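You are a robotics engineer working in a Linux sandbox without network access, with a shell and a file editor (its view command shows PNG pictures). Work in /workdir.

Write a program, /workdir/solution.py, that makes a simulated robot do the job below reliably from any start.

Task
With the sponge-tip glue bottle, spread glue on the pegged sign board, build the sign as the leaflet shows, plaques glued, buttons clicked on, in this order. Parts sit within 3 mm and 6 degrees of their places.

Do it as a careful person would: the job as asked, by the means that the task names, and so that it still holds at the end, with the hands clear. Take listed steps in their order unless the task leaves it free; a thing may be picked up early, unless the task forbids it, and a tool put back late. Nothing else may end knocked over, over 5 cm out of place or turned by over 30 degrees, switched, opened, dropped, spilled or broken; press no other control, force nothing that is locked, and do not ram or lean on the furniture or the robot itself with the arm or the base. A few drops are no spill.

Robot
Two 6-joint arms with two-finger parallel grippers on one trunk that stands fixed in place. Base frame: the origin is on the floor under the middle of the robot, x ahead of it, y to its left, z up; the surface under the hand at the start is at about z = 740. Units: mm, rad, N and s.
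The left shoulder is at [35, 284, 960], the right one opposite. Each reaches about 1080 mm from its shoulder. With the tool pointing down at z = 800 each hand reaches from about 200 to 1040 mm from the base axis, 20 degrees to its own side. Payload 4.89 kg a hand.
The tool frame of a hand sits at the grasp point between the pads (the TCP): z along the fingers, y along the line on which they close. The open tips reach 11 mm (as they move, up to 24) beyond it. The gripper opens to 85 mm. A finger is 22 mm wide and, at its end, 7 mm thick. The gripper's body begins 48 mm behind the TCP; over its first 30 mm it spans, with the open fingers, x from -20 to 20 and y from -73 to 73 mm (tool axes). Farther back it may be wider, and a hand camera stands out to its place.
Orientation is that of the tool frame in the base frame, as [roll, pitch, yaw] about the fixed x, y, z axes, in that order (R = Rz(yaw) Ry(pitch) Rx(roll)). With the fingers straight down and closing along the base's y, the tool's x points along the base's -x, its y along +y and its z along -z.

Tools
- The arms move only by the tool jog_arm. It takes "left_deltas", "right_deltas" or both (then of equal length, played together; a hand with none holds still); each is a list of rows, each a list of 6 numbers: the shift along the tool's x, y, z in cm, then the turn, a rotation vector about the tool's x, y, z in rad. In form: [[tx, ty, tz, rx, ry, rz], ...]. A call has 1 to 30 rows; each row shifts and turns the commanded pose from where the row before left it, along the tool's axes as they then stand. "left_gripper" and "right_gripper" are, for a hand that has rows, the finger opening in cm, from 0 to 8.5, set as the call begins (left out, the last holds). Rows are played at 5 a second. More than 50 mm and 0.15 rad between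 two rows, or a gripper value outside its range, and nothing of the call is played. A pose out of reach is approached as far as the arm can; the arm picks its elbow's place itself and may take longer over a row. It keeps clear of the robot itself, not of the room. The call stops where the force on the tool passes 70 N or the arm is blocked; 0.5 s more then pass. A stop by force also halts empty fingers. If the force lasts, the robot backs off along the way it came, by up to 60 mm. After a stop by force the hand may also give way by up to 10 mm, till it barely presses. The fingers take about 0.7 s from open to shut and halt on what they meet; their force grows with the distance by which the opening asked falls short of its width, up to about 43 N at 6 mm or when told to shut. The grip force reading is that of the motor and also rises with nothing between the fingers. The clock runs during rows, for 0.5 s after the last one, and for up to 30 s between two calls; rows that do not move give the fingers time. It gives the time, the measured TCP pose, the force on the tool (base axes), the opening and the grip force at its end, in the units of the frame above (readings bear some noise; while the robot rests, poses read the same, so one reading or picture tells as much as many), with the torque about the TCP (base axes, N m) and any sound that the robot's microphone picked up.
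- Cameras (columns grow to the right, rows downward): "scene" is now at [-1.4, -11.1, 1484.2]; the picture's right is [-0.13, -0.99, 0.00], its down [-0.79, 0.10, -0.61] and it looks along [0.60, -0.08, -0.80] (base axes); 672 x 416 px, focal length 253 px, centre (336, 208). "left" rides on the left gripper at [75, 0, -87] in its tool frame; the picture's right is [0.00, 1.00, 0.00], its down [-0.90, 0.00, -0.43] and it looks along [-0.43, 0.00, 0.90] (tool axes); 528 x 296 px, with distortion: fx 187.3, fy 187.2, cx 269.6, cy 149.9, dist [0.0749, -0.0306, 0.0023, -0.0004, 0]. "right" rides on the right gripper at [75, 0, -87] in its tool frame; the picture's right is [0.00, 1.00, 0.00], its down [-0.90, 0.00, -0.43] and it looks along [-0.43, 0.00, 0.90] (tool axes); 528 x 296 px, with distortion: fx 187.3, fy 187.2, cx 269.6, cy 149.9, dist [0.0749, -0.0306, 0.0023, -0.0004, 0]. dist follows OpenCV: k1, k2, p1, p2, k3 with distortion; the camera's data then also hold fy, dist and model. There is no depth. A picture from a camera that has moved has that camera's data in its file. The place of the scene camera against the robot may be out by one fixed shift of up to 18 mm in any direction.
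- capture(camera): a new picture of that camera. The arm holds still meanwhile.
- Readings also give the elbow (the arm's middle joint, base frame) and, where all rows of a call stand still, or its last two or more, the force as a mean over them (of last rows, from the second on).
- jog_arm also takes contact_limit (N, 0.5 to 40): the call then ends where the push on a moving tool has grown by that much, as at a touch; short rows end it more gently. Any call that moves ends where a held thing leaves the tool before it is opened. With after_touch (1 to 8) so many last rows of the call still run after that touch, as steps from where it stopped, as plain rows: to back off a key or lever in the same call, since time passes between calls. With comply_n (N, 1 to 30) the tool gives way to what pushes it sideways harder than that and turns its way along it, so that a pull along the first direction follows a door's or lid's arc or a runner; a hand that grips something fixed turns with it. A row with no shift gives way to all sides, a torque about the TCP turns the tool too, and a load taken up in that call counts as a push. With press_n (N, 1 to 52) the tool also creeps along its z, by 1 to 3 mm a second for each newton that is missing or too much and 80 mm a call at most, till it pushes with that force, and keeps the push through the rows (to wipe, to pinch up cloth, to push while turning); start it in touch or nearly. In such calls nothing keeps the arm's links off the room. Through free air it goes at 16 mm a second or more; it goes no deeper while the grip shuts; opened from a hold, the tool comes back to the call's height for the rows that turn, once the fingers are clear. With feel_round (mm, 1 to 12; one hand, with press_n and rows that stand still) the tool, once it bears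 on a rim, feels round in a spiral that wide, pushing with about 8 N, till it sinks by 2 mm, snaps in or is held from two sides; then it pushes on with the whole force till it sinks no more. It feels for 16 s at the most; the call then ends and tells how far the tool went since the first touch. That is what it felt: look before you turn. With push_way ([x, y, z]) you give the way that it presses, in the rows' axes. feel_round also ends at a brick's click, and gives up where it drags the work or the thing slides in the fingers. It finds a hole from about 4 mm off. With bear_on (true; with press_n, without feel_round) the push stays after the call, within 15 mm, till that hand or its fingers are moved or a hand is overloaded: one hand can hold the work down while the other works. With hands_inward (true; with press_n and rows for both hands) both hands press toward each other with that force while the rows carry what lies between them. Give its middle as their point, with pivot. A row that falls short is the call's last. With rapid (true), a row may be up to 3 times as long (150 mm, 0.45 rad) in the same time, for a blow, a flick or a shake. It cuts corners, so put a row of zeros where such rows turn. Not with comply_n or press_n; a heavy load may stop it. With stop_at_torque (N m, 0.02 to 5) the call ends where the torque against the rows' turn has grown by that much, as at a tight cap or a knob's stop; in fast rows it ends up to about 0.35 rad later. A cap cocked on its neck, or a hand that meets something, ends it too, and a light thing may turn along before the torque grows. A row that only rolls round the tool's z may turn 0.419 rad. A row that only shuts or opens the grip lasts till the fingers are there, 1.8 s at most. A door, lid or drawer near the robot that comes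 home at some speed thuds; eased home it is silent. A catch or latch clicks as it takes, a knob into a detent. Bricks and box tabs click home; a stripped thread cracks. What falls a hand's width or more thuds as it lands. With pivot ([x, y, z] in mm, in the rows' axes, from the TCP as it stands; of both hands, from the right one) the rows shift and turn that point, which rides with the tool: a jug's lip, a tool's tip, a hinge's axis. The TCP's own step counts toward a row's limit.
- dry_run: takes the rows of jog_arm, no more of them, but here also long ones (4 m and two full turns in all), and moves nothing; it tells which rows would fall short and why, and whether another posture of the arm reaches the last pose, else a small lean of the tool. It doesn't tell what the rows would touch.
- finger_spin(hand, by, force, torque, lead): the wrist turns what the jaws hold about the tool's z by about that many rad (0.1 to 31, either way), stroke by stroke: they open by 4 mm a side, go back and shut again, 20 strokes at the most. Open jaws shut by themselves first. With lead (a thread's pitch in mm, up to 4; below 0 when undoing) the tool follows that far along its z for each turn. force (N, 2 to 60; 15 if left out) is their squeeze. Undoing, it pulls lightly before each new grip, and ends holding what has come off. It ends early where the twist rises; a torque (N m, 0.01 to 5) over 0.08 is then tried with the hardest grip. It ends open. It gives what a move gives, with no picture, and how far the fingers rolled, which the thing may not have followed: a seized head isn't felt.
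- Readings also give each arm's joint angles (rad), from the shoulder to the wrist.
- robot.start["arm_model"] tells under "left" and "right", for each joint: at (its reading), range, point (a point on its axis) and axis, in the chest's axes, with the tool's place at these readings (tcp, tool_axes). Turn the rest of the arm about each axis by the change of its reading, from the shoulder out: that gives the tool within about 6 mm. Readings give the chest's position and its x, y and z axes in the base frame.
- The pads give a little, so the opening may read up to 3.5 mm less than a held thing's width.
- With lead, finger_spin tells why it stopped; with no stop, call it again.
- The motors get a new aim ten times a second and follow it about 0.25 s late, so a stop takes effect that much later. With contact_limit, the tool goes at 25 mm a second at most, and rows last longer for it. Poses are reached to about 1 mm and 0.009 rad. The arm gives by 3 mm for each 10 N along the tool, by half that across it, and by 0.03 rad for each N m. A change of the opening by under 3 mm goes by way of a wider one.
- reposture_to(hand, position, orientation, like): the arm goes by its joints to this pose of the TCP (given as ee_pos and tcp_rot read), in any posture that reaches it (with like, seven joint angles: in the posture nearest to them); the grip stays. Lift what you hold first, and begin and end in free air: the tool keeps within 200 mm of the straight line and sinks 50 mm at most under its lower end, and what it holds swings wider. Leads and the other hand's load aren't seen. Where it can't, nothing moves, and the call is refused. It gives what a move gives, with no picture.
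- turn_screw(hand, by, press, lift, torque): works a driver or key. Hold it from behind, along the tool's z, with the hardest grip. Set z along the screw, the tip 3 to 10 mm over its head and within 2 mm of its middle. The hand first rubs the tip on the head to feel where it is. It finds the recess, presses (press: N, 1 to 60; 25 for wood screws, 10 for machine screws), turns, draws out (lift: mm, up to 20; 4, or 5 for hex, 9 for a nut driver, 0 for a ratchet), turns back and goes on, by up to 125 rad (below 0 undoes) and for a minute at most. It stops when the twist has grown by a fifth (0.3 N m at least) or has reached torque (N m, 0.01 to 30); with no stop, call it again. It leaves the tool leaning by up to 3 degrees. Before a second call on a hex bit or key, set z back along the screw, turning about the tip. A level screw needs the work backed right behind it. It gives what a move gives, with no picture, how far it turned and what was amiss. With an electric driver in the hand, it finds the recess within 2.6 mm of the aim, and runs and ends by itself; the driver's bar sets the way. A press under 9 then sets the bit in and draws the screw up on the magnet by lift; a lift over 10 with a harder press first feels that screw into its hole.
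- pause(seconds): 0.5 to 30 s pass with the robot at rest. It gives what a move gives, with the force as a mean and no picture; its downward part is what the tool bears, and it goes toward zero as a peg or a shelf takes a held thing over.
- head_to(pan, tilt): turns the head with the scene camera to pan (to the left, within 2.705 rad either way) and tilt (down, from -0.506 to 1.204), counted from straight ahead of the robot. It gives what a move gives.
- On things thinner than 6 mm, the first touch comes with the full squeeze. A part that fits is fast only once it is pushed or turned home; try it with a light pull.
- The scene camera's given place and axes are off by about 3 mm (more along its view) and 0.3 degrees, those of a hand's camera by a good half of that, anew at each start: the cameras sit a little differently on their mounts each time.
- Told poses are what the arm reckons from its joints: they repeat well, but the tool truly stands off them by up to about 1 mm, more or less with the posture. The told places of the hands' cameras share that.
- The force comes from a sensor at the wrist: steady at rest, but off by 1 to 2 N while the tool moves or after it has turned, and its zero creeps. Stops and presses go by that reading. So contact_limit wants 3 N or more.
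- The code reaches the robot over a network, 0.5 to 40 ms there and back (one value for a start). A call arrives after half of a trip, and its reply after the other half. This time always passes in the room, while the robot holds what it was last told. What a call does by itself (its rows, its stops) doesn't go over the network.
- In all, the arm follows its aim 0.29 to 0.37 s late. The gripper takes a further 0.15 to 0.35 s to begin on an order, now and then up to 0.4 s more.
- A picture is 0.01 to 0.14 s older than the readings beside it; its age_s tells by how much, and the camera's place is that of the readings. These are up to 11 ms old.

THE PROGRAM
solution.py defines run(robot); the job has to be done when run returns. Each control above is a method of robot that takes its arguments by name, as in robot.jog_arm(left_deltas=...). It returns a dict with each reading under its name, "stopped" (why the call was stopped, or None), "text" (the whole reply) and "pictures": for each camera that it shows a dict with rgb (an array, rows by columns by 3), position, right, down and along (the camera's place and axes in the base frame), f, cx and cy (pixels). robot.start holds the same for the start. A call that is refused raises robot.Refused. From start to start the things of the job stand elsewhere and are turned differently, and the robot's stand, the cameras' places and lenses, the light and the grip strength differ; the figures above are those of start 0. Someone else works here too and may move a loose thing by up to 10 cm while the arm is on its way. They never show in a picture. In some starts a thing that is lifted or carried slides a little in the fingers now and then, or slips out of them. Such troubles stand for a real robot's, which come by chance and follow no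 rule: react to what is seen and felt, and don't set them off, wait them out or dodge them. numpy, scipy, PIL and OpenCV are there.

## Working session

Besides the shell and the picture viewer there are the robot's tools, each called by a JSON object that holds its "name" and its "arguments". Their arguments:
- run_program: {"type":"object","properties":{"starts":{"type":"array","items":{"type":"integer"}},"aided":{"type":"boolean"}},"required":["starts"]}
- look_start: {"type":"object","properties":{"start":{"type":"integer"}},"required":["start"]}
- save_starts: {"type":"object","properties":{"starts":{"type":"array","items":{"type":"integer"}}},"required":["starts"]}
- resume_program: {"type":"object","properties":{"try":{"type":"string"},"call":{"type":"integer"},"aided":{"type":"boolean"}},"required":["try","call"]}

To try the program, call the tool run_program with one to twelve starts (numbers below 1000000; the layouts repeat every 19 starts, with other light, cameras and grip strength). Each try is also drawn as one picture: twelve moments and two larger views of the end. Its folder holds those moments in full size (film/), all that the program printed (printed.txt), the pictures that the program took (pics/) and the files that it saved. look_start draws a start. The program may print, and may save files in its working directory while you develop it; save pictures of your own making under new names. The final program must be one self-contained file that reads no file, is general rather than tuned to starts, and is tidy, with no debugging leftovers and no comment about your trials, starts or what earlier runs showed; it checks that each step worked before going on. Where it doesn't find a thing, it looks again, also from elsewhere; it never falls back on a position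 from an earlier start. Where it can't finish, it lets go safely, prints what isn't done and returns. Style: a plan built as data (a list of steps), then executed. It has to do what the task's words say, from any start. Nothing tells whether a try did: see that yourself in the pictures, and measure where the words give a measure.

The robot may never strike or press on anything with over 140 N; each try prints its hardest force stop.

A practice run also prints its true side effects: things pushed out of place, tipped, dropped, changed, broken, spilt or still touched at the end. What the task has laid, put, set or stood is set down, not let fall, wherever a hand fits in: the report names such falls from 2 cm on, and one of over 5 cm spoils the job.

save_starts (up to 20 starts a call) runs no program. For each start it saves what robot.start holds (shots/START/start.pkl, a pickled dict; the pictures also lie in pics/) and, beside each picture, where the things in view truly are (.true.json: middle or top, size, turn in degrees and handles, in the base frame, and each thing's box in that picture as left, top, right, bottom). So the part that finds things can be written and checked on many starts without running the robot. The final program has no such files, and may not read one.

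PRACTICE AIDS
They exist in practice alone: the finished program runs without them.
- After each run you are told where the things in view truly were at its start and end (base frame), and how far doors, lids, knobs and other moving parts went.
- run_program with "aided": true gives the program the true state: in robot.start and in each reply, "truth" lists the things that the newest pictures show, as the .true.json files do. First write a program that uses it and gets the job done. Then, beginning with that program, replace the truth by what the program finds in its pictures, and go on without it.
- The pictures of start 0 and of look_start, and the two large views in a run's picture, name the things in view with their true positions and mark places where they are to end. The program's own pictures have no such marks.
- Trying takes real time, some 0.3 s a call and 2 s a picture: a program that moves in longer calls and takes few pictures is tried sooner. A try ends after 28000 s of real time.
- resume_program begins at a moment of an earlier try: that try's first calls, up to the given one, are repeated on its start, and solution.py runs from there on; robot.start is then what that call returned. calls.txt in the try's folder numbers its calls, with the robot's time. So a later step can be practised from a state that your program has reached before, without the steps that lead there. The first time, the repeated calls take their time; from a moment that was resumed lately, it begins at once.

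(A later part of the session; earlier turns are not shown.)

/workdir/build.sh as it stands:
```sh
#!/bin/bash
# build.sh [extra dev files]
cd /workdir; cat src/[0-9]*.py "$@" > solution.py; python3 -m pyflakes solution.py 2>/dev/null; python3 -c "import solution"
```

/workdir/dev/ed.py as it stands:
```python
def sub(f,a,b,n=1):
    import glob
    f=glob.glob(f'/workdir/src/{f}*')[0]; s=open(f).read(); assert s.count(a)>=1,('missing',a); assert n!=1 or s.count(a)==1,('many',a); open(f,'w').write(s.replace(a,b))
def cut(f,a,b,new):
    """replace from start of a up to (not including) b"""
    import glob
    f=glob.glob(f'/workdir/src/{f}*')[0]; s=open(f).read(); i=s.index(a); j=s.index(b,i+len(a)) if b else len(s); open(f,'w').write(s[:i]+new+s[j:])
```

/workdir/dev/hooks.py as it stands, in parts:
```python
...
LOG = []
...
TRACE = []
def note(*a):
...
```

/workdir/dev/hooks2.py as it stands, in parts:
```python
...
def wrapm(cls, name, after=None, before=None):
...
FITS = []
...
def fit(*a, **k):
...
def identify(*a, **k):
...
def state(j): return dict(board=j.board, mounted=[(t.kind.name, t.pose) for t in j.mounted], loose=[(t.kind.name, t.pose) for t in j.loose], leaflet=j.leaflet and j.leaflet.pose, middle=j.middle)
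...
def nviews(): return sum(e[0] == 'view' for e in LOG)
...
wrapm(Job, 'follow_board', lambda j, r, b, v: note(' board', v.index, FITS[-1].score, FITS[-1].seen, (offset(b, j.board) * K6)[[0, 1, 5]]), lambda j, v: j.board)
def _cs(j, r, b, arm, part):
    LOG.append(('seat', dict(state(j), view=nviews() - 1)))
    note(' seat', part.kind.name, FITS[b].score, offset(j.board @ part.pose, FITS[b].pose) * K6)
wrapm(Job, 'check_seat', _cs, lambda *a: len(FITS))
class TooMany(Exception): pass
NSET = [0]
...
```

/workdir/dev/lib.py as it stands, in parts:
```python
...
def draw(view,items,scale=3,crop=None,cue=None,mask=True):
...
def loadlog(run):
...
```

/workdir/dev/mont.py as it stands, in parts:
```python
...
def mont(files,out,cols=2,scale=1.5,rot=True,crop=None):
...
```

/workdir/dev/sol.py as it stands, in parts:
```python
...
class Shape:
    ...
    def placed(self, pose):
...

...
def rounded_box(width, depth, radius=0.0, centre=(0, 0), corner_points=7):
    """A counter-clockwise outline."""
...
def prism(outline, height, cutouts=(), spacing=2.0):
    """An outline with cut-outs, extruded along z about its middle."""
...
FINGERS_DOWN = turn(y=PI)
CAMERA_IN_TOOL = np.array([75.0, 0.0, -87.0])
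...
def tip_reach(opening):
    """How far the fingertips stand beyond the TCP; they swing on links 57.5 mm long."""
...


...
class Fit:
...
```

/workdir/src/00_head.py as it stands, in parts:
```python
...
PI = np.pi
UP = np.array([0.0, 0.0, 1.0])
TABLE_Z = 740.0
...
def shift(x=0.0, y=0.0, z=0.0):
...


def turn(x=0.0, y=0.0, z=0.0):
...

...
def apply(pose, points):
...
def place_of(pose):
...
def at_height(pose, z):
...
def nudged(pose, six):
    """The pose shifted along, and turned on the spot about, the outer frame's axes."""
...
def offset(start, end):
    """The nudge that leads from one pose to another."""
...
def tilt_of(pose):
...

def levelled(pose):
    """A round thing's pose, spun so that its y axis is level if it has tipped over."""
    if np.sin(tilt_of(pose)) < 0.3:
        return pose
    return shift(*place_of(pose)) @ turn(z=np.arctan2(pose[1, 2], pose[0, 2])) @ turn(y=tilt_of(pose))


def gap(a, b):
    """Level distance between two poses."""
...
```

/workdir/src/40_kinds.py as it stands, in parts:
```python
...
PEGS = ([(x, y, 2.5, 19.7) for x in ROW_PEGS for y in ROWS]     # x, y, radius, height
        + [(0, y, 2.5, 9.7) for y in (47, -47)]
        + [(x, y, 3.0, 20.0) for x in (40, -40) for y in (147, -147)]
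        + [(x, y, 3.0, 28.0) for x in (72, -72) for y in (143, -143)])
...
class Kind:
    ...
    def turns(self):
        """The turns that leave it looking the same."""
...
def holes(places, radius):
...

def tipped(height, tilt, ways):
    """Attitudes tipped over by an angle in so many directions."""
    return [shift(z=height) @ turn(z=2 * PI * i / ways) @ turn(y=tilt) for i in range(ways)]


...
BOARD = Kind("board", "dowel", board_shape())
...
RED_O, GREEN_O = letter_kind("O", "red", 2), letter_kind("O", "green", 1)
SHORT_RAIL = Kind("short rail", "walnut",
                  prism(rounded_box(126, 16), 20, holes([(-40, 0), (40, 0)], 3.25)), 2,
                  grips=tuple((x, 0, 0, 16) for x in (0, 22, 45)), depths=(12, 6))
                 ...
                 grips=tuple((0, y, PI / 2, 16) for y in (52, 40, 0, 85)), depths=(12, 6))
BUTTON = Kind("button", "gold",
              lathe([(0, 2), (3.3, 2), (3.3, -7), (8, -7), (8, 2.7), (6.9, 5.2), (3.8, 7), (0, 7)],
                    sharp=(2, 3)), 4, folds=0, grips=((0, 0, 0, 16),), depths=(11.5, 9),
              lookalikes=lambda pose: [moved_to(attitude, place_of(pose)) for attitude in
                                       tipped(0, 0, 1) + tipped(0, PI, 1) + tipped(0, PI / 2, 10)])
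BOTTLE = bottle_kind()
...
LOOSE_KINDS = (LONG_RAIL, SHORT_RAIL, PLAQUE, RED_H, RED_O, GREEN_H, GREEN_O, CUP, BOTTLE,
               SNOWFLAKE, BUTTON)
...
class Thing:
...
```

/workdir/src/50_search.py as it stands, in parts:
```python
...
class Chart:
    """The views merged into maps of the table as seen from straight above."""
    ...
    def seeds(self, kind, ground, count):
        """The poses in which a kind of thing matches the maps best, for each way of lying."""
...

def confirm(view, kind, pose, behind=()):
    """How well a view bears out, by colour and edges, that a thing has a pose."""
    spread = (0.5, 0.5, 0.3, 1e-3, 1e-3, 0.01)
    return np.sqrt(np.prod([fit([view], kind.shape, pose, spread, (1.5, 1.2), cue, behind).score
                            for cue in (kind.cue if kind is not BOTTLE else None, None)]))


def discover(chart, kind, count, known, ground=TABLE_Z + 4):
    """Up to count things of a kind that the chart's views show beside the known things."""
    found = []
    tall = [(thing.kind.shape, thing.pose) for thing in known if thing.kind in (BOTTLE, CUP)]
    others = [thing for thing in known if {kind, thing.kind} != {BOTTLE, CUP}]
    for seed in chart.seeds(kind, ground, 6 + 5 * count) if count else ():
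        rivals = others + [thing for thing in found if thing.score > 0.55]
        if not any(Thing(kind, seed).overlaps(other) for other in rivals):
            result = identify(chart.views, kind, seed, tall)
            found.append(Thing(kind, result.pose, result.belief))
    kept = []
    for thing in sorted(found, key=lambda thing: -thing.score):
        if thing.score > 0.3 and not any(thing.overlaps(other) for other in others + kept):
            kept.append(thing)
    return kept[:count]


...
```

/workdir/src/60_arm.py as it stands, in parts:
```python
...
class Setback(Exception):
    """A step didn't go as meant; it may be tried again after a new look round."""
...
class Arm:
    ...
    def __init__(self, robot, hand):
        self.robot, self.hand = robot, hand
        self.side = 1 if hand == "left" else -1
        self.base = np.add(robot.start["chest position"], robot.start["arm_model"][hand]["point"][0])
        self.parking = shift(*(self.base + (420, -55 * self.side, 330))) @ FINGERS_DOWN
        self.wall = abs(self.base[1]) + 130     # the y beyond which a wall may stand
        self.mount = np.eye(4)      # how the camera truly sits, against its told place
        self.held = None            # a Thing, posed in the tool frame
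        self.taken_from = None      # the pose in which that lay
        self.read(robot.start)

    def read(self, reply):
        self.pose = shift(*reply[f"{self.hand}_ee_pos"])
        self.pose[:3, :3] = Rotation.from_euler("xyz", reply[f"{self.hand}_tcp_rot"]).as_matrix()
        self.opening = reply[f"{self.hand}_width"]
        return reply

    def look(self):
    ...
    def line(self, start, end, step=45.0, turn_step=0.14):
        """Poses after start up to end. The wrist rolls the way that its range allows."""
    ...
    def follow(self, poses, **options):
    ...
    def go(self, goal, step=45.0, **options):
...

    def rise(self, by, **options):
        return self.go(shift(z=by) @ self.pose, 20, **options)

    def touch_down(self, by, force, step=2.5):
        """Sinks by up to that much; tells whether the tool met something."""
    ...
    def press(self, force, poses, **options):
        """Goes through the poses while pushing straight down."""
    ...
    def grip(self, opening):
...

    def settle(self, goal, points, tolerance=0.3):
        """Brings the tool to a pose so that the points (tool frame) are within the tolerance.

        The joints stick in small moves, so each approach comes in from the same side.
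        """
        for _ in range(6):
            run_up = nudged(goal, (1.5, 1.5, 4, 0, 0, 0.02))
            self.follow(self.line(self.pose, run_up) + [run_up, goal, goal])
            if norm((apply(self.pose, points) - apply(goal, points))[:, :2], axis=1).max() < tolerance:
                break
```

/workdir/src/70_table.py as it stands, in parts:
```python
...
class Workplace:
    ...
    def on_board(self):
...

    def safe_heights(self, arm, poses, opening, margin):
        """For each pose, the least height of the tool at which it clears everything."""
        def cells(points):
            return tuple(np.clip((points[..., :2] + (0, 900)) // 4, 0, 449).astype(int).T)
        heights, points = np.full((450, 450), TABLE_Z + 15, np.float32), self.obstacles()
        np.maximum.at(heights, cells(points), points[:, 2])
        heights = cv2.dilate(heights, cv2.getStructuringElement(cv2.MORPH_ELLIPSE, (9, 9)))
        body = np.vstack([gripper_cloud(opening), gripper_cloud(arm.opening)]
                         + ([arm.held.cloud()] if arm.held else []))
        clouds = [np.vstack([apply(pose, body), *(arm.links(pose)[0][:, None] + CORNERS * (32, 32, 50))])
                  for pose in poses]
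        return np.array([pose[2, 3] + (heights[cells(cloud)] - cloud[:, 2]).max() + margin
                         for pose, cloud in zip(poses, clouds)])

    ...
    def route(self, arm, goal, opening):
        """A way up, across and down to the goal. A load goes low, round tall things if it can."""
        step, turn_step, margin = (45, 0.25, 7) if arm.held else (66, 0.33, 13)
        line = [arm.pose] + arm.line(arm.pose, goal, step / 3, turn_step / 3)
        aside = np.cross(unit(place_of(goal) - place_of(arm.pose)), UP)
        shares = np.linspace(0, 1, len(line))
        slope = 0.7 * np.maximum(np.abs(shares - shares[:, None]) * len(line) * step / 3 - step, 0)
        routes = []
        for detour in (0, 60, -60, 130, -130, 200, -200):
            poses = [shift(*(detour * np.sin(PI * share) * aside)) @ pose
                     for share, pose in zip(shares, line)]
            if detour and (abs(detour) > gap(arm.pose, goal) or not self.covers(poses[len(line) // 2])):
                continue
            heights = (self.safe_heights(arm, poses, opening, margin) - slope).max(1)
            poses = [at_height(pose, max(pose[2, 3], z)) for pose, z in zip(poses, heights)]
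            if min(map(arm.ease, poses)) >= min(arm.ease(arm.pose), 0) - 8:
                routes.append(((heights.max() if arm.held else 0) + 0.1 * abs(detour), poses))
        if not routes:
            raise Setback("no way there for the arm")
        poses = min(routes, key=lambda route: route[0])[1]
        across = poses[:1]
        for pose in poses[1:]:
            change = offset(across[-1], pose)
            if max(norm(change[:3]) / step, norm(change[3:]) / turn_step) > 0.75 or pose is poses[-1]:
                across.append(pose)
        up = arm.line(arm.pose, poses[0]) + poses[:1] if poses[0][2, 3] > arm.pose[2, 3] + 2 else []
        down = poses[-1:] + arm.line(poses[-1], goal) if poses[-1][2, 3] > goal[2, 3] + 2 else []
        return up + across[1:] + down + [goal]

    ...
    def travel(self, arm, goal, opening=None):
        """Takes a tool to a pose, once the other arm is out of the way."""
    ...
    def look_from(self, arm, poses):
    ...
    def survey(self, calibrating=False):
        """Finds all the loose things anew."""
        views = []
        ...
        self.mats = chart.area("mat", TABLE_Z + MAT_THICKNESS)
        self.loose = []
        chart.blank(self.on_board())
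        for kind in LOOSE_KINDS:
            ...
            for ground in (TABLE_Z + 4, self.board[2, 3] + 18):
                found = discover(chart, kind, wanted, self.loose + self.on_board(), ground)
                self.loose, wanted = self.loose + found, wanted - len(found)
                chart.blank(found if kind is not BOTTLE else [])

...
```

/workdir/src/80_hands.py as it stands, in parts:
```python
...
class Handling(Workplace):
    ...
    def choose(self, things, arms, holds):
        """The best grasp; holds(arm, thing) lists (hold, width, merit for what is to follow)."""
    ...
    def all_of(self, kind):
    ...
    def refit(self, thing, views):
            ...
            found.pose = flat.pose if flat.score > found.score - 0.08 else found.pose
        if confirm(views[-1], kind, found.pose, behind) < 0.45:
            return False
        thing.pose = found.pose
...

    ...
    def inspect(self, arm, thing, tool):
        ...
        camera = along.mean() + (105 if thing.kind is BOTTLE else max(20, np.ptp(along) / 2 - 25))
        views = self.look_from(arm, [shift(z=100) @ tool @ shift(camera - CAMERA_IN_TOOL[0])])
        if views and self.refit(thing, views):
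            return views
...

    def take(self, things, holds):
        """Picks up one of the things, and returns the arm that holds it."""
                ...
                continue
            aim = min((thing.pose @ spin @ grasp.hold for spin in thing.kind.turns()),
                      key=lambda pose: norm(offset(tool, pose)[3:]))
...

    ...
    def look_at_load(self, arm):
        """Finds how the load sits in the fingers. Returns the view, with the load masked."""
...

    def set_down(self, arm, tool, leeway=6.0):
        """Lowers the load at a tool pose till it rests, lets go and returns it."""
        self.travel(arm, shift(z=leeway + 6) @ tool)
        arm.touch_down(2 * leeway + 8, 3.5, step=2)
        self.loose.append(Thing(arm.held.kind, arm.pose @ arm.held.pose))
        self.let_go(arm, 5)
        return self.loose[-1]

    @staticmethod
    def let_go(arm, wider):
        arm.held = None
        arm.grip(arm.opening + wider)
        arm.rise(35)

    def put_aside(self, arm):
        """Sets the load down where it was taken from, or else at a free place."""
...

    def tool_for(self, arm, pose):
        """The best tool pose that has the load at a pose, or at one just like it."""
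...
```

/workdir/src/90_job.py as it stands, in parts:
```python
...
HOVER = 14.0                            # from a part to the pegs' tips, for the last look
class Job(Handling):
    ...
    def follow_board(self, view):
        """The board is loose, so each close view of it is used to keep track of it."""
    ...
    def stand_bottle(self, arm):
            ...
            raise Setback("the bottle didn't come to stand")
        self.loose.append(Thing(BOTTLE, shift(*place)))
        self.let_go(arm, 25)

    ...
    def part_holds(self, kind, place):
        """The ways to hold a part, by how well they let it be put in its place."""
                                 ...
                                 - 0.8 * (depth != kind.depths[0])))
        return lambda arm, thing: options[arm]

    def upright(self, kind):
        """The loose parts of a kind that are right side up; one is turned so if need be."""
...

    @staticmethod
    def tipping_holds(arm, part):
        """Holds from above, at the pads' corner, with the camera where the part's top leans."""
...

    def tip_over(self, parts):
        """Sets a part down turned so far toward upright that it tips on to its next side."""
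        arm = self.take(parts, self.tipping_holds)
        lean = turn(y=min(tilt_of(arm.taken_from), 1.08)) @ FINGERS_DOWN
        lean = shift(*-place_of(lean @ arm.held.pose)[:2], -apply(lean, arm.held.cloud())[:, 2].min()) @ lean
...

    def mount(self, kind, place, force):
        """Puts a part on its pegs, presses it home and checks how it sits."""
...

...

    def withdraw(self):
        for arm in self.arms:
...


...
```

```bash
cd /workdir && cat > /tmp/e.py <<'E'
import sys; sys.path.insert(0,'dev')
from ed import *
cut('60','    def settle(','','''    def settle(self, goal, points, tolerance=0.25):
        """Brings the tool to a pose so that the points (tool frame) are within the tolerance.

        The joints stick in small moves, so it comes in from a way off and then corrects.
        """
        run_up = nudged(goal, (1.5, 1.5, 4, 0, 0, 0.02))
        for attempt in range(9):
            approach = self.line(self.pose, run_up) + [run_up] + self.line(run_up, goal, 1.5)
            self.follow([goal, goal] if attempt % 5 else approach)
            misses = norm((apply(self.pose, points) - apply(goal, points))[:, :2], axis=1)
            if misses.max() < tolerance + 0.04 * attempt:
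                break


''')
cut('40','SHORT_RAIL = ','BUTTON = ','''SHORT_RAIL = Kind("short rail", "walnut", rail_shape(126, 40), 2, depths=(12, 6),
                  grips=tuple((x, 0, 0, 16) for x in (0, 22, 45)))
LONG_RAIL = Kind("long rail", "walnut", rail_shape(310, 143).placed(turn(z=PI / 2)), 2,
                 depths=(12, 6), grips=tuple((0, y, PI / 2, 16) for y in (52, 40, 0, 85)))
''')
sub('40','def tipped(','''def rail_shape(length, hole):
    """Its long edges say little about where it lies, so they count for less than ends and holes."""
    shape = prism(rounded_box(length, 16), 20, holes([(-hole, 0), (hole, 0)], 3.25), spacing=2.5)
    shape.edges["length"][np.abs(shape.edges["along"][:, 0]) > 0.999] *= 60 / length
    return shape


def tipped(''')
sub('70','def safe_heights(self, arm, poses, opening, margin):','def safe_heights(self, arm, poses, opening, margin, floor=15):')
sub('70','TABLE_Z + 15, np','TABLE_Z + floor, np')
sub('70','''        routes = []
''','''        floor = 15 if arm.held or gap(arm.pose, goal) < 30 else 100
        routes = []
''')
sub('70','self.safe_heights(arm, poses, opening, margin) - slope','self.safe_heights(arm, poses, opening, margin, floor) - slope')
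sub('70','''        self.loose = []
        chart.blank''','''        earlier, self.loose = self.loose, []
        chart.blank''')
sub('70','''                found = discover(chart, kind, wanted, self.loose + self.on_board(), ground)
''','''                found = discover(chart, kind, wanted, self.loose + self.on_board(), ground,
                                 [thing.pose for thing in earlier if thing.kind is kind])
''')
sub('50','def discover(chart, kind, count, known, ground=TABLE_Z + 4):','def discover(chart, kind, count, known, ground=TABLE_Z + 4, guesses=()):')
sub('50','for seed in chart.seeds(kind, ground, 6 + 5 * count) if count else ():','for seed in [*guesses, *chart.seeds(kind, ground, 6 + 5 * count)] if count else ():')
sub('80','''        if confirm(views[-1], kind, found.pose, behind) < 0.45:
''','''        elsewhere = identify(views[-1:], kind, found.pose, behind, alone=True)
        if confirm(views[-1], kind, found.pose, behind) < max(0.3, elsewhere.belief - 0.25):
''')
sub('80','''        views = self.look_from(arm, [shift(z=100) @ tool @ shift(camera - CAMERA_IN_TOOL[0])])
''','''        views = self.look_from(arm, [shift(z=95) @ tool @ shift(camera - CAMERA_IN_TOOL[0], aside)
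                                     for aside in (55, -55)])
''')
cut('80','    def set_down(','    def put_aside(','''    def set_down(self, arm, tool, leeway=6.0):
        """Lowers the load at a tool pose till it rests, lets go and returns it."""
        self.travel(arm, shift(z=leeway + 6) @ tool)
        arm.touch_down(2 * leeway + 8, 3.5, step=2)
        return self.let_go(arm, 5)

    def let_go(self, arm, wider):
        self.loose.append(Thing(arm.held.kind, arm.pose @ arm.held.pose))
        arm.held = None
        arm.grip(arm.opening + wider)
        arm.rise(35)
        return self.loose[-1]

''')
sub('60','''        return self.go(shift(z=by) @ self.pose, 20, **options)''','''        goal = shift(z=by) @ self.pose
        self.follow(self.line(self.pose, goal, 20) + [goal])''')
sub('60','def rise(self, by, **options):','def rise(self, by):')
sub('90','''        self.loose.append(Thing(BOTTLE, shift(*place)))
''','')
cut('90','    def mount(','    def withdraw(','''    def seat_for(self, kind, place, pose):
        """A place on the board, turned as a part at that pose is."""
        return min((place @ spin for spin in kind.turns()),
                   key=lambda seat: norm(offset(self.board @ seat, pose)[3:]))

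    def is_threaded(self, part, place):
        error = offset(self.board @ self.seat_for(part.kind, place, part.pose), part.pose)
        return norm(error[:2]) < 2.5 and norm(error[3:]) < (0.15 if part.kind.folds else 0.4)

    def mount(self, kind, place, force):
        """Puts a part on its pegs, unless it is on them, presses it home and checks how it sits."""
        part = next((part for part in self.all_of(kind) if self.is_threaded(part, place)), None)
        home = False
        if part is None:
            arm = self.take(self.upright(kind), self.part_holds(kind, place))
            home = self.press_home(arm, kind, self.thread(arm, place), force)
            part = self.let_go(arm, 6)
        if not home:
            arm = self.tamp(part, place, 1.5 * force)
        self.check_seat(arm, part, place)

    def thread(self, arm, place):
        """Lowers the load over its pegs. Returns the tool's height for when it is home."""
        kind = arm.held.kind
        seat = inv(self.board) @ self.tool_for(arm, self.board @ place) @ arm.held.pose
        tips = apply(inv(seat), [(x, y, height) for x, y, _, height in PEGS])
        tips = tips[(np.abs(tips[:, :2]) < kind.half[:2]).all(1)]
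        depth = tips[:, 2].max() + kind.half[2]

        def tool_at(height):
            return shift(z=height) @ self.board @ seat @ inv(arm.held.pose)

        def is_on():
            return arm.pose[2, 3] < tool_at(depth - 3)[2, 3]

        for attempt in range(5):
            self.travel(arm, tool_at(depth + HOVER))
            self.follow_board(self.look_at_load(arm))
            arm.settle(tool_at(depth + 2.5), apply(arm.held.pose, tips - depth * UP))
            arm.clicked = False
            arm.touch_down(depth + 5, 8)
            if attempt and not is_on():
                arm.press(10, [arm.pose] * 3, feel_round=3)
            if is_on():
                return tool_at(0)[2, 3]
        raise Setback(f"the {kind.name} doesn't go on its pegs")

    @staticmethod
    def press_home(arm, kind, height, force):
        """Tells whether the part went all the way down, or clicked if it is a button."""
        arm.press(force, [arm.pose] * 6)
        return arm.clicked if kind is BUTTON else abs(arm.pose[2, 3] - height) < 2

    def tamp(self, part, place, force):
        """Pushes a part down its pegs with the fingertips, and returns the arm that did."""
        def on_top(arm, thing):
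            for x, y, angle, width in part.kind.grips:
                for flip in (0, PI):
                    yield (shift(x, y, part.kind.half[2] + tip_reach(width - 16)) @ turn(z=angle + flip)
                           @ FINGERS_DOWN, width - 16, -np.hypot(x, y) / 20)
        part.pose = self.board @ self.seat_for(part.kind, place, part.pose)
        grasp = self.choose([part], self.arms, on_top)
        arm, tool = grasp.arm, part.pose @ grasp.hold
        self.travel(arm, shift(z=38) @ tool, grasp.width)
        arm.settle(shift(z=30) @ tool, [(0, 0, 20)], 0.7)
        arm.touch_down(33, 6, step=3)
        if not self.press_home(arm, part.kind, tool[2, 3], force) and abs(arm.pose[2, 3] - tool[2, 3]) > 1.5:
            raise Setback(f"the {part.kind.name} doesn't go home")
        arm.rise(35)
        return arm

    def check_seat(self, arm, part, place):
        view, seat = arm.look(), self.seat_for(part.kind, place, part.pose)
        self.follow_board(view)
        if confirm(view, part.kind, self.board @ seat) < 0.35:
            raise Setback(f"the {part.kind.name} doesn't sit right")
        self.loose.remove(part)
        self.mounted.append(Thing(part.kind, seat))
        self.sign += part.kind.shape.placed(seat)

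    # Setbacks

    def free_hands(self):
        """Sets down what is held, and lifts the hands clear."""
        for arm in self.arms:
            if arm.held:
                arm.read(arm.robot.pause(seconds=1.0))
            if arm.held and arm.opening < 5:
                self.let_go(arm, 5)
            if arm.held:
                (self.stand_bottle if arm.held.kind is BOTTLE else self.put_aside)(arm)
            if arm.pose[2, 3] < TABLE_Z + 130:
                arm.rise(TABLE_Z + 140 - arm.pose[2, 3])

''')
sub('60','''        self.opening = reply[f"{self.hand}_width"]
''','''        self.opening = reply[f"{self.hand}_width"]
        self.clicked = self.clicked or "click" in reply.get("text", "")
''')
sub('60','''        self.read(robot.start)
''','''        self.clicked = False
        self.read(robot.start)
''')
s=open('dev/hooks2.py').read()
i=s.index('def _cs('); j=s.index('class TooMany')
s=s[:i]+'''def _cs(j, r, b, arm, part, place):
    LOG.append(('seat', dict(state(j), view=nviews() - 1)))
    note(' seat', part.kind.name, np.array([f.score for f in FITS[-2:]]), 'by touch', offset(j.board @ place, part.pose)[:3])
wrapm(Job, 'check_seat', _cs, lambda *a: len(FITS))
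'''+s[j:]
s+='''
_settle = Arm.settle
def _settle2(self, goal, points, *a):
    n = len(TRACE); _settle(self, goal, points, *a); k = len(TRACE) - n; last = TRACE[-1]; del TRACE[n:]; TRACE.append(last + f' settle x{k}')
Arm.settle = _settle2
SEEN = []
def _truth(self, v, b):
    for t in LOG[-1][1]['truth'] or ():
        c = np.array(t['centre'])
        if not any(n == t['name'] and norm(c - p) < 4 for n, p in SEEN):
            SEEN.append((t['name'], c))
            if JOB.surveys and not any(norm(c[:2] - x.pose[:2, 3]) < 4 for x in JOB.loose + JOB.on_board() + [Thing(BOARD, JOB.board)] + [Thing(a.held.kind, a.pose @ a.held.pose) for a in JOB.arms if a.held]):
                note('TRUTH surprise', v.index, t['name'], c, t['yaw'], t['tilt'])
wrapm(Arm, 'look', _truth)
'''
open('dev/hooks2.py','w').write(s)
E
python3 /tmp/e.py; cat > /tmp/a.py <<'E'
import sys; sys.path.insert(0,'dev')
from lib import *
K={k.name:k for k in LOOSE_KINDS}
for run in ('009*','011*'):
  V,L=loadlog(run)
  for k,e in L:
    if k=='refit' and 'rail' in e['kind'] and len(e['views'])>1:
        vs=[V[i] for i in e['views']]; f=identify(vs,K[e['kind']],at_height(e['before'],755),lean=.1); print(e['views'],place_of(f.pose),round(f.score,2),round(f.colour,2),confirm(vs[-1],K[e['kind']],f.pose).round(2))
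  e=[e for k,e in L if k=='survey'][0]
  ch=Chart(V[e['views'][0]:e['views'][1]],e['middle']-(260,600),e['middle']+(340,600)); kn=[]
  for kind in (LONG_RAIL,SHORT_RAIL):
    f=discover(ch,kind,4,kn); kn+=f[:2]; print([(place_of(t.pose),round(t.score,2)) for t in f])
E
python3 /tmp/a.py; ./build.sh dev/hooks.py dev/hooks2.py dev/resume.py
```

```text
[81, 82] [ 630.68 -187.72  751.93] 0.55 0.78 0.59
[85, 86] [ 366.84 -198.46  749.43] 0.91 0.84 0.83
[89, 90] [ 546.37 -353.99  757.02] 0.52 0.79 0.56
[93, 94] [ 546.29 -354.04  755.17] 0.56 0.82 0.6
[97, 98] [ 545.85 -354.27  754.88] 0.54 0.83 0.54
[101, 102] [ 546.12 -354.21  755.02] 0.58 0.8 0.53
[(array([ 546.17, -354.32,  755.43]), np.float64(0.71)), (array([ 546.46, -404.49,  755.22]), np.float64(0.69)), (array([ 373.85, -290.5 ,  749.74]), np.float64(0.53)), (array([ 363.38, -105.14,  753.69]), np.float64(0.34))]
[(array([ 367.54, -198.67,  748.12]), np.float64(0.81)), (array([ 629.53, -188.57,  756.14]), np.float64(0.76)), (array([560.71, 307.09, 754.17]), np.float64(0.3))]
[0, 1] [ 546.33 -403.99  752.85] 0.62 0.79 0.6
[12, 13] [ 546.3 -354.1  753.1] 0.44 0.81 0.56
[16, 17] [ 546.42 -354.51  753.19] 0.47 0.81 0.56
[20, 21] [ 546.37 -354.39  752.76] 0.46 0.81 0.55
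[24, 25] [ 546.31 -353.6   752.8 ] 0.45 0.84 0.54
[38, 39] [ 546.25 -354.73  754.18] 0.43 0.8 0.55
[42, 43] [ 546.35 -354.5   753.61] 0.47 0.82 0.57
[46, 47] [ 546.28 -354.87  753.32] 0.42 0.81 0.55
[50, 51] [ 546.3  -355.17  753.1 ] 0.45 0.82 0.55
[63, 64] [ 546.31 -353.92  753.77] 0.47 0.84 0.58
[(array([ 546.4 , -354.31,  755.64]), np.float64(0.66)), (array([538.54,  35.02, 754.44]), np.float64(0.44)), (array([ 689.42, -113.7 ,  757.16]), np.float64(0.32))]
[(array([392.41, -39.13, 759.04]), np.float64(0.82)), (array([689.09, -40.61, 762.11]), np.float64(0.75)), (array([825.67, -96.26, 753.47]), np.float64(0.36))]
```

{"name": "resume_program", "arguments": {"try": "009_start7", "call": 359, "aided": true}}

```text
start 7: the program ran to its end; ended at 921 s after 266 calls; force stops 0; side effects: none; picture: runs/013_start7/film.png
truly, at the start (base frame, mm): sponge-tip glue bottle middle [639.0, -488.0, 789.0], turned 56.0 degrees; pegged sign board middle [541.0, -40.0, 761.0], turned -90.0 degrees; gingham plaque middle [635.0, 303.0, 750.0], turned -88.0 degrees; drilled red h letter middle [673.0, 120.0, 752.0], turned 2.0 degrees; drilled red o letter middle [774.0, 275.0, 746.0], turned 145.0 degrees; gingham plaque middle [541.0, 303.0, 750.0], turned -93.0 degrees; drilled green h letter middle [541.0, 190.0, 752.0], turned -89.0 degrees; drilled green o letter middle [449.0, 228.0, 752.0], turned -129.0 degrees; gingham plaque middle [439.0, 344.0, 750.0], turned -61.0 degrees; drilled red h letter middle [659.0, 190.0, 752.0], turned -35.0 degrees; drilled red o letter middle [378.0, 96.0, 749.0], turned -153.0 degrees; long frame rail middle [546.0, -355.0, 756.0], turned -90.0 degrees; short frame rail middle [367.0, -199.0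, 750.0], turned -86.0 degrees; gold snowflake middle [480.0, -161.0, 751.0], turned -165.0 degrees; long frame rail middle [546.0, -405.0, 756.0], turned -90.0 degrees; short frame rail middle [629.0, -189.0, 756.0], turned -166.0 degrees
truly, at the end (base frame, mm): sponge-tip glue bottle middle [639.0, -487.0, 789.0], turned 55.0 degrees; pegged sign board middle [540.0, -39.0, 761.0], turned -90.0 degrees; gingham plaque middle [447.0, -39.0, 758.0], turned -90.0 degrees; drilled red h letter middle [447.0, -13.0, 768.0], turned -90.0 degrees; drilled red o letter middle [447.0, -66.0, 768.0], turned 90.0 degrees; gingham plaque middle [541.0, -40.0, 758.0], turned 90.0 degrees; drilled green h letter middle [540.0, -12.0, 768.0], turned -90.0 degrees; drilled green o letter middle [541.0, -66.0, 768.0], turned 90.0 degrees; gingham plaque middle [635.0, -39.0, 758.0], turned -90.0 degrees; drilled red h letter middle [634.0, -12.0, 768.0], turned -90.0 degrees; drilled red o letter middle [634.0, -66.0, 768.0], turned 89.0 degrees; long frame rail middle [541.0, -111.0, 764.0], turned -90.0 degrees; short frame rail middle [394.0, -39.0, 764.0], turned -90.0 degrees; gold snowflake middle [588.0, -39.0, 759.0], turned 89.0 degrees; long frame rail middle [541.0, 33.0, 764.0], turned -90.0 degrees; short frame rail middle [688.0, -39.0, 764.0], turned -90.0 degrees
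too many setbacks the button doesn't stay where it was seen
setbacks 4
```

```bash
cd /workdir; grep -v "rapid" runs/013*/trace.txt | grep -v choose | cut -c1-200 | head -70
```

```text
STEP put on long rail 1 of 2
 refit long rail [0, 1] True [0.63 0.62 0.7  0.74 0.68] col 0.75 moved [ 0.3   0.06  0.78  1.6   2.31 -0.87] z 755.96 tilt 0.08 0.01
 refit long rail [0, 1, 2] True [0.6  0.6  0.63 0.7  0.61] col 0.74 moved [-0.25  0.04 -0.   -0.    0.01 -0.5 ] z 755.96 tilt 0.16 0.01
   . 523.90 r 6 {} None at [ 494.4 -404.9  798.3] err [-0.08 -0.48 -0.4   1.61  0.15 -1.81] F [-3.7, 0.4, 0.1] w 29.60   settle x1
   . 525.30 r 4 {'contact_limit': 6} None at [ 493.8 -404.8  784.6] err [-0.6   0.1   0.39  0.    0.    2.  ] F [-0.3, -0.2, 0.1] w 29.60  
   . 526.50 r 1 {} 0 at [ 493.7 -404.7  784.6] err [-0.1  0.1  0.   0.   0.   0. ] F [-0.3, 0.3, -0.6] w 16.00  
   . 527.60 r 2 {} None at [ 493.5 -404.9  794.8] err [-0.2 -0.2  0.2 -0.   2.   0. ] F [-0.2, -0.3, -1.0] w 16.00  
 load long rail 3 [0.75 0.75] change [ 0.57  0.73 -0.    0.19  0.09 -0.64] loose [ 0.28  0.87 -0.49 -0.03  7.49 -2.31]
 board 3 0.76 0.57 [-0.22 -0.43 -0.77]
   . 535.00 r 2 {} None at [488.5  32.5 823.1] err [-0.23  0.16  0.29  1.4  -1.91  0.21] F [-0.6, 0.1, -0.8] w 16.00   settle x3
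   . 538.70 r 14 {'contact_limit': 8} None at [488.5  32.8 792.9] err [-0.   0.3  2.8 -0.  -0.  -0. ] F [-0.6, -0.5, 1.6] w 16.00 stopped in row 14 (right hand): TOUCH 
   . 540.50 r 6 {'press_n': 12} None at [488.5  32.8 792.8] err [ 0.   0.  -0.1  0.  -1.   0. ] F [-2.6, -2.2, 12.0] w 16.00  
   . 542.60 r 1 {} 22.00 at [488.5  32.8 792.9] err [ 0.   0.   0.1  0.  -0.  -0. ] F [-0.1, 0.5, -0.3] w 22.00  
   . 543.80 r 3 {} None at [488.5  32.4 823.2] err [-0.   -0.4  -4.7   1.99  8.   -0.  ] F [0.0, 0.0, -0.8] w 22.00  
 board 4 0.69 0.63 [ 0.01  0.33 -1.03]
 seat long rail [0.87 0.64] by touch [-0.23  0.18  0.64]
STEP put on long rail 2 of 2
 refit long rail [5, 6] True [0.62 0.62 0.65 0.73 0.65] col 0.77 moved [ 0.4  -0.21  0.53 -6.66  3.33  0.08] z 755.95 tilt 0.07 0.02
 refit long rail [5, 6, 7] True [0.56 0.55 0.48 0.75 0.49] col 0.76 moved [-0.08 -0.01  0.01 -0.02  0.1  -1.21] z 755.96 tilt 0.14 0.01
   . 553.40 r 2 {} None at [ 494.8 -354.3  797.9] err [ 0.3   0.26  0.5  -5.57 -4.8   3.2 ] F [0.3, 0.1, -0.1] w 29.60   settle x2
   . 554.80 r 4 {'contact_limit': 6} None at [ 494.6 -354.3  784.1] err [-0.2   0.   -0.1   2.    0.01  0.01] F [-0.5, -0.3, -0.1] w 29.60  
   . 556.20 r 1 {} 0 at [ 494.7 -354.4  784.2] err [ 0.1  -0.1   0.1  -2.   -0.01 -2.01] F [-0.3, 0.3, 0.8] w 16.00  
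   . 557.30 r 2 {} None at [ 494.2 -354.2  794.3] err [-0.5   0.2   0.1   2.    1.01  2.01] F [-0.8, -0.6, -0.7] w 16.00  
 load long rail 8 [0.85 0.84] change [ 0.66  0.7   0.   -0.02  0.23  2.06] loose [ 0.67  0.79  0.52 -4.31  3.39  1.62]
 board 8 0.74 0.58 [-0.22  0.2   1.91]
   . 571.00 r 2 {} None at [ 489.3 -111.7  822. ] err [-0.79 -0.42 -0.67  3.63 -3.76 -1.36] F [-0.1, -0.3, -0.2] w 16.00   settle x9
   . 574.60 r 14 {'contact_limit': 8} None at [ 489.6 -111.6  792.3] err [ 0.3   0.1   3.3   0.01 -2.   -0.  ] F [-0.3, 0.4, 0.1] w 16.00 stopped in row 14 (right hand): TOUCH 
   . 576.50 r 6 {'press_n': 12} None at [ 489.6 -111.5  792.1] err [ 0.    0.1  -0.2  -2.   -0.01 -0.01] F [-3.8, -1.4, 13.1] w 16.00  
   . 577.90 r 1 {} 22.00 at [ 489.5 -111.6  792.2] err [-0.1  -0.1   0.1   2.    0.01  0.01] F [-0.1, 0.3, 0.0] w 22.00  
   . 579.20 r 3 {} None at [ 489.3 -111.5  822.4] err [-0.2   0.1  -4.8   1.97  8.01  0.  ] F [0.4, 0.4, -0.3] w 22.00  
 board 9 0.67 0.61 [ 0.42 -0.33 -1.16]
 seat long rail [0.85 0.64] by touch [-0.65  0.08  0.23]
STEP put on button 1 of 4
 refit button [10, 11] True [0.97 1.   1.   0.72 1.  ] col 0.71 moved [ -0.13   0.35   0.74   5.98 -17.35   0.05] z 746.96 tilt 0.85 0.00
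 refit button [10, 11, 12] False [0.94 0.95 1.   0.5  0.98] col 0.79 moved [ 0.  0.  0. -0.  0. -0.] z 746.96 tilt 2.25 0.00
 refit button [15, 16] True [0.98 0.99 1.   0.75 1.  ] col 0.74 moved [-0.05  0.21  0.43 -2.77 -8.17  0.16] z 746.96 tilt 0.80 0.00
 refit button [15, 16, 17] False [0.93 0.92 1.   0.49 0.96] col 0.80 moved [ 0.  0.  0.  0. -0.  0.] z 746.96 tilt 1.65 0.00
 refit button [20, 21] True [0.98 1.   1.   0.8  1.  ] col 0.75 moved [-0.04 -0.11  0.37  2.65 -3.49  0.22] z 746.96 tilt 1.22 0.00
 refit button [20, 21, 22] False [0.92 0.9  1.   0.49 0.97] col 0.81 moved [ 0.  0.  0. -0.  0.  0.] z 746.96 tilt 2.32 0.00
 refit button [25, 26] True [0.99 0.99 1.   0.72 1.  ] col 0.75 moved [ 0.11  0.05  1.54 11.44 -5.03  0.24] z 746.96 tilt 1.37 0.00
 refit button [25, 26, 27] False [0.92 0.87 1.   0.51 0.96] col 0.82 moved [ 0.  0.  0. -0.  0. -0.] z 746.96 tilt 1.66 0.00
SETBACK the button doesn't stay where it was seen view 29 [0.96 1.   0.34] ['run', 'execute', 'execute', 'mount', 'take']
TRUTH surprise 37 letter board [541. 225. 743.] -90.00 0
SURVEY 30 38 board [541.32 -38.8  753.68] leaf [ 770.77 -160.67  735.83] 1.00 bottle stand 0.73; glue bottle 0.63 [ 640. -487.  788.] t0; button 0.75 [ 394. -486.  746.] t2; button 0.71 [736.  60. 747
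TRUTH surprise 38 frame board [ 546. -295.  758.] -90.00 0
TRUTH surprise 39 green word block [ 456. -745.  758.] -94.00 0
 refit button [38, 39] True [0.97 0.98 1.   0.7  1.  ] col 0.74 moved [  0.03  -0.05   1.01   8.53 -30.9   -0.39] z 746.95 tilt 0.66 0.00
 refit button [38, 39, 40] False [0.92 0.91 1.   0.53 0.96] col 0.82 moved [ 0.  0.  0.  0. -0.  0.] z 746.95 tilt 1.68 0.00
 refit button [43, 44] True [0.98 1.   1.   0.77 1.  ] col 0.73 moved [-0.38  0.12  0.08  1.82 -8.48 -0.03] z 746.96 tilt 1.61 0.00
 refit button [43, 44, 45] False [0.95 0.91 1.   0.49 0.95] col 0.80 moved [ 0.  0.  0. -0.  0.  0.] z 746.96 tilt 2.43 0.00
 refit button [48, 49] True [0.96 0.99 1.   0.71 1.  ] col 0.72 moved [  0.15   0.27   1.19   8.44 -16.11   0.08] z 746.96 tilt 0.99 0.00
 refit button [48, 49, 50] False [0.93 0.91 1.   0.5  0.98] col 0.81 moved [ 0.  0.  0.  0. -0.  0.] z 746.96 tilt 2.37 0.00
 refit button [53, 54] True [0.97 1.   1.   0.75 1.  ] col 0.73 moved [-0.03  0.04  0.82  1.49 -2.28  0.2 ] z 746.97 tilt 1.10 0.00
 refit button [53, 54, 55] False [0.92 0.92 1.   0.46 0.97] col 0.77 moved [ 0.  0.  0. -0.  0. -0.] z 746.97 tilt 1.78 0.00
SETBACK the button doesn't stay where it was seen view 57 [0.97 1.   0.39] ['run', 'execute', 'execute', 'mount', 'take']
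TRUTH surprise 62 sign leaflet [ 870. -166.  873.] -93.00 0
SURVEY 58 68 board [541.31 -39.43 753.68] leaf [ 770.77 -160.67  735.83] 1.00 bottle stand 0.72; glue bottle 0.48 [ 640. -486.  788.] t0; button 0.86 [ 393. -486.  743.] t89; button 0.75 [736.  60. 74
 refit button [68, 69] True [0.93 1.   1.   0.63 1.  ] col 0.71 moved [-0.31 -0.33 -0.07 12.   -4.96 -0.23] z 746.98 tilt 2.16 0.00
 refit button [68, 69, 70] False [0.84 0.93 0.87 0.52 0.88] col 0.77 moved [ 0.  0.  0.  0.  0. -0.] z 746.98 tilt 3.72 0.00
 refit button [73, 74] True [0.96 1.   0.99 0.6  0.99] col 0.68 moved [-0.06 -0.01  0.61 -0.58 -7.11 -0.48] z 746.98 tilt 2.04 0.00
 refit button [73, 74, 75] False [0.86 0.9  0.9  0.5  0.83] col 0.76 moved [ 0.  0.  0.  0.  0. -0.] z 746.98 tilt 3.97 0.00
 refit button [78, 79] True [0.92 1.   1.   0.63 1.  ] col 0.70 moved [ -0.57   0.08   0.27 -13.99  -8.79   0.27] z 746.99 tilt 1.43 0.00
 refit button [78, 79, 80] False [0.87 0.96 0.98 0.52 0.96] col 0.77 moved [ 0.  0.  0. -0. -0. -0.] z 746.99 tilt 2.69 0.00
 refit button [83, 84] True [0.94 0.98 0.96 0.66 0.96] col 0.69 moved [ -0.19   0.15   0.71 -11.05 -10.16   0.36] z 746.98 tilt 2.03 0.00
 refit button [83, 84, 85] False [0.87 0.95 0.51 0.95] col 0.73 moved [ 0.  0.  0.  0. -0. -0.] z 746.98 tilt 4.14 0.00
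SETBACK the button doesn't stay where it was seen view 87 [0.01 0.03 0.01] ['run', 'execute', 'execute', 'mount', 'take']
SURVEY 88 97 board [540.96 -38.99 753.68] leaf [ 770.77 -160.67  735.83] 1.00 bottle stand 0.77; glue bottle 0.55 [ 640. -487.  788.] t1; button 0.78 [ 394. -486.  746.] t1; button 0.70 [580.  66. 746
 refit button [97, 98] True [0.99 1.   1.   0.75 1.  ] col 0.71 moved [ -0.09   0.19   0.74   3.21 -15.14   0.23] z 746.97 tilt 1.16 0.00
 refit button [97, 98, 99] False [0.91 0.92 1.   0.51 0.98] col 0.82 moved [ 0.  0.  0. -0.  0.  0.] z 746.97 tilt 1.13 0.00
 refit button [102, 103] True [0.98 1.   1.   0.74 1.  ] col 0.72 moved [-0.04  0.09  1.86 -3.02 -9.43  0.02] z 746.96 tilt 1.25 0.00
```

```bash
cd /workdir && cat > /tmp/a.py <<'E'
import sys; sys.path.insert(0,'dev')
from lib import *
V,L=loadlog('013*'); ims=[]
for k,e in L:
    if k=='refit' and e['views'] in ([10,11,12],[68,69,70]):
        for i in e['views']:
            ims+= [draw(V[i],[(BUTTON.shape,e['after'])],scale=7,crop=(240,240),cue=c) for c in (None,'gold')]
V,L=loadlog('009*')
for k,e in L:
    if k=='refit' and e['views'] in ([22,23],):
        for i in e['views']:
            ims+= [draw(V[i],[(BOTTLE.shape,e['after'])],scale=3,crop=(240,240),cue=c) for c in (None,'teal')]
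mont(ims,'v/a.png',cols=6,scale=1,rot=False)
E
rm -f v/a.png; python3 /tmp/a.py
```

```text
(no output)
```

View /workdir/v/a.png

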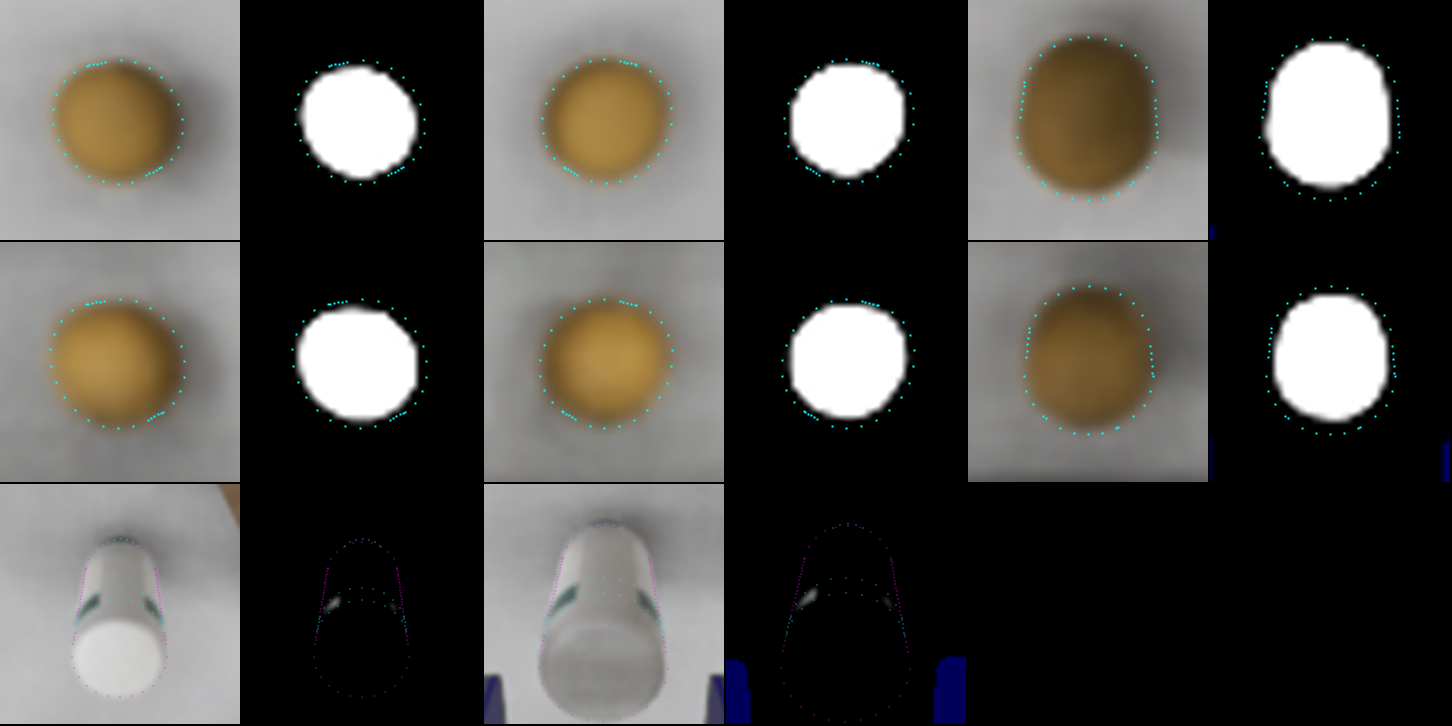

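```bash
cd /workdir && cat > /tmp/e.py <<'E'
import sys; sys.path.insert(0,'dev')
from ed import *
cut('50','def confirm(','def discover(','''def confirm(view, kind, pose, behind=()):
    """How well a view bears out, by edges and colour, that a thing has a pose."""
    edges, colour = (fit([view], kind.shape, pose, (0.5, 0.5, 0.3, 1e-3, 1e-3, 0.01), (2, 1.2), cue, behind)
                     for cue in (None, kind.cue if kind is not BOTTLE else None))
    return Fit(edges.pose, edges.score, edges.seen, colour.score)


''')
sub('80','''        if confirm(views[-1], kind, found.pose, behind) < max(0.3, elsewhere.belief - 0.25):
''','''        there = confirm(views[-1], kind, found.pose, behind)
        if there.belief < 0.3 or there.score < elsewhere.score - 0.25:
''')
sub('90','confirm(view, part.kind, self.board @ seat) < 0.35','confirm(view, part.kind, self.board @ seat).belief < 0.35')
cut('90','    def upright(','    @staticmethod\n    def tipping','''    def fetch(self, kind, place):
        """Picks up a part right side up, turning one over first if need be; returns the arm."""
        for _ in range(6):
            arm = self.take(self.all_of(kind), self.part_holds(kind, place))
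            if is_upright(arm.taken_from):
                return arm
            self.tip_over(arm)
        raise Setback(f"the {kind.name} doesn't come to stand")

''')
sub('90','def tipping_holds(arm, part):','def tipping_holds(part):')
sub('90','return lambda arm, thing: options[arm]','return lambda arm, part: options[arm] if is_upright(part.pose) else self.tipping_holds(part)')
sub('90','''    def tip_over(self, parts):
        """Sets a part down turned so far toward upright that it tips on to its next side."""
        arm = self.take(parts, self.tipping_holds)
''','''    def tip_over(self, arm):
        """Sets the load down turned so far toward upright that it tips on to its next side."""
''')
sub('90','arm = self.take(self.upright(kind), self.part_holds(kind, place))','arm = self.fetch(kind, place)')
sub('00','def levelled(','''def is_upright(pose):
    return tilt_of(pose) < 0.45


def levelled(''')
sub('80','''            aim = min((thing.pose @ spin''','''            aim = min((thing.pose @ spin''')
s=open('dev/hooks2.py').read()
s=s.replace("if JOB.surveys and not any","if JOB.surveys and any(w in t['name'] for w in ('glue','pegged','gingham','drilled','rail','gold','cup','stand')) and not any")
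open('dev/hooks2.py','w').write(s)
E
python3 /tmp/e.py; python3 dev/mkresume.py 013 'button 1';  ./build.sh dev/hooks.py dev/hooks2.py dev/resume.py; head -3 runs/013*/calls.txt
```

```text
013_start7 call 406 put on button 1 of 4 15 6
1 2.3 s jog_arm
2 4.4 s jog_arm
3 4.4 s capture
```

{"name": "resume_program", "arguments": {"try": "013_start7", "call": 406, "aided": true}}

```text
start 7: the program ran to its end; ended at 759 s after 109 calls; force stops 0; side effects: none; picture: runs/014_start7/film.png
truly, at the start (base frame, mm): sponge-tip glue bottle middle [639.0, -488.0, 789.0], turned 56.0 degrees; pegged sign board middle [541.0, -40.0, 761.0], turned -90.0 degrees; gingham plaque middle [635.0, 303.0, 750.0], turned -88.0 degrees; drilled red h letter middle [673.0, 120.0, 752.0], turned 2.0 degrees; drilled red o letter middle [774.0, 275.0, 746.0], turned 145.0 degrees; gingham plaque middle [541.0, 303.0, 750.0], turned -93.0 degrees; drilled green h letter middle [541.0, 190.0, 752.0], turned -89.0 degrees; drilled green o letter middle [449.0, 228.0, 752.0], turned -129.0 degrees; gingham plaque middle [439.0, 344.0, 750.0], turned -61.0 degrees; drilled red h letter middle [659.0, 190.0, 752.0], turned -35.0 degrees; drilled red o letter middle [378.0, 96.0, 749.0], turned -153.0 degrees; long frame rail middle [546.0, -355.0, 756.0], turned -90.0 degrees; short frame rail middle [367.0, -199.0, 750.0], turned -86.0 degrees; gold snowflake middle [480.0, -161.0, 751.0], turned -165.0 degrees; long frame rail middle [546.0, -405.0, 756.0], turned -90.0 degrees; short frame rail middle [629.0, -189.0, 756.0], turned -166.0 degrees
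truly, at the end (base frame, mm): sponge-tip glue bottle middle [639.0, -487.0, 789.0], turned 55.0 degrees; pegged sign board middle [541.0, -39.0, 761.0], turned -90.0 degrees; gingham plaque middle [447.0, -39.0, 758.0], turned -90.0 degrees; drilled red h letter middle [447.0, -13.0, 768.0], turned -90.0 degrees; drilled red o letter middle [447.0, -67.0, 768.0], turned 90.0 degrees; gingham plaque middle [541.0, -40.0, 758.0], turned 90.0 degrees; drilled green h letter middle [541.0, -12.0, 768.0], turned -90.0 degrees; drilled green o letter middle [541.0, -67.0, 768.0], turned 90.0 degrees; gingham plaque middle [635.0, -39.0, 758.0], turned -90.0 degrees; drilled red h letter middle [634.0, -12.0, 768.0], turned -90.0 degrees; drilled red o letter middle [635.0, -66.0, 768.0], turned 89.0 degrees; long frame rail middle [541.0, -111.0, 764.0], turned -90.0 degrees; short frame rail middle [394.0, -40.0, 764.0], turned -90.0 degrees; gold snowflake middle [588.0, -40.0, 759.0], turned 90.0 degrees; long frame rail middle [541.0, 32.0, 764.0], turned -90.0 degrees; short frame rail middle [688.0, -39.0, 764.0], turned -90.0 degrees
The sign is built.
setbacks 0
```

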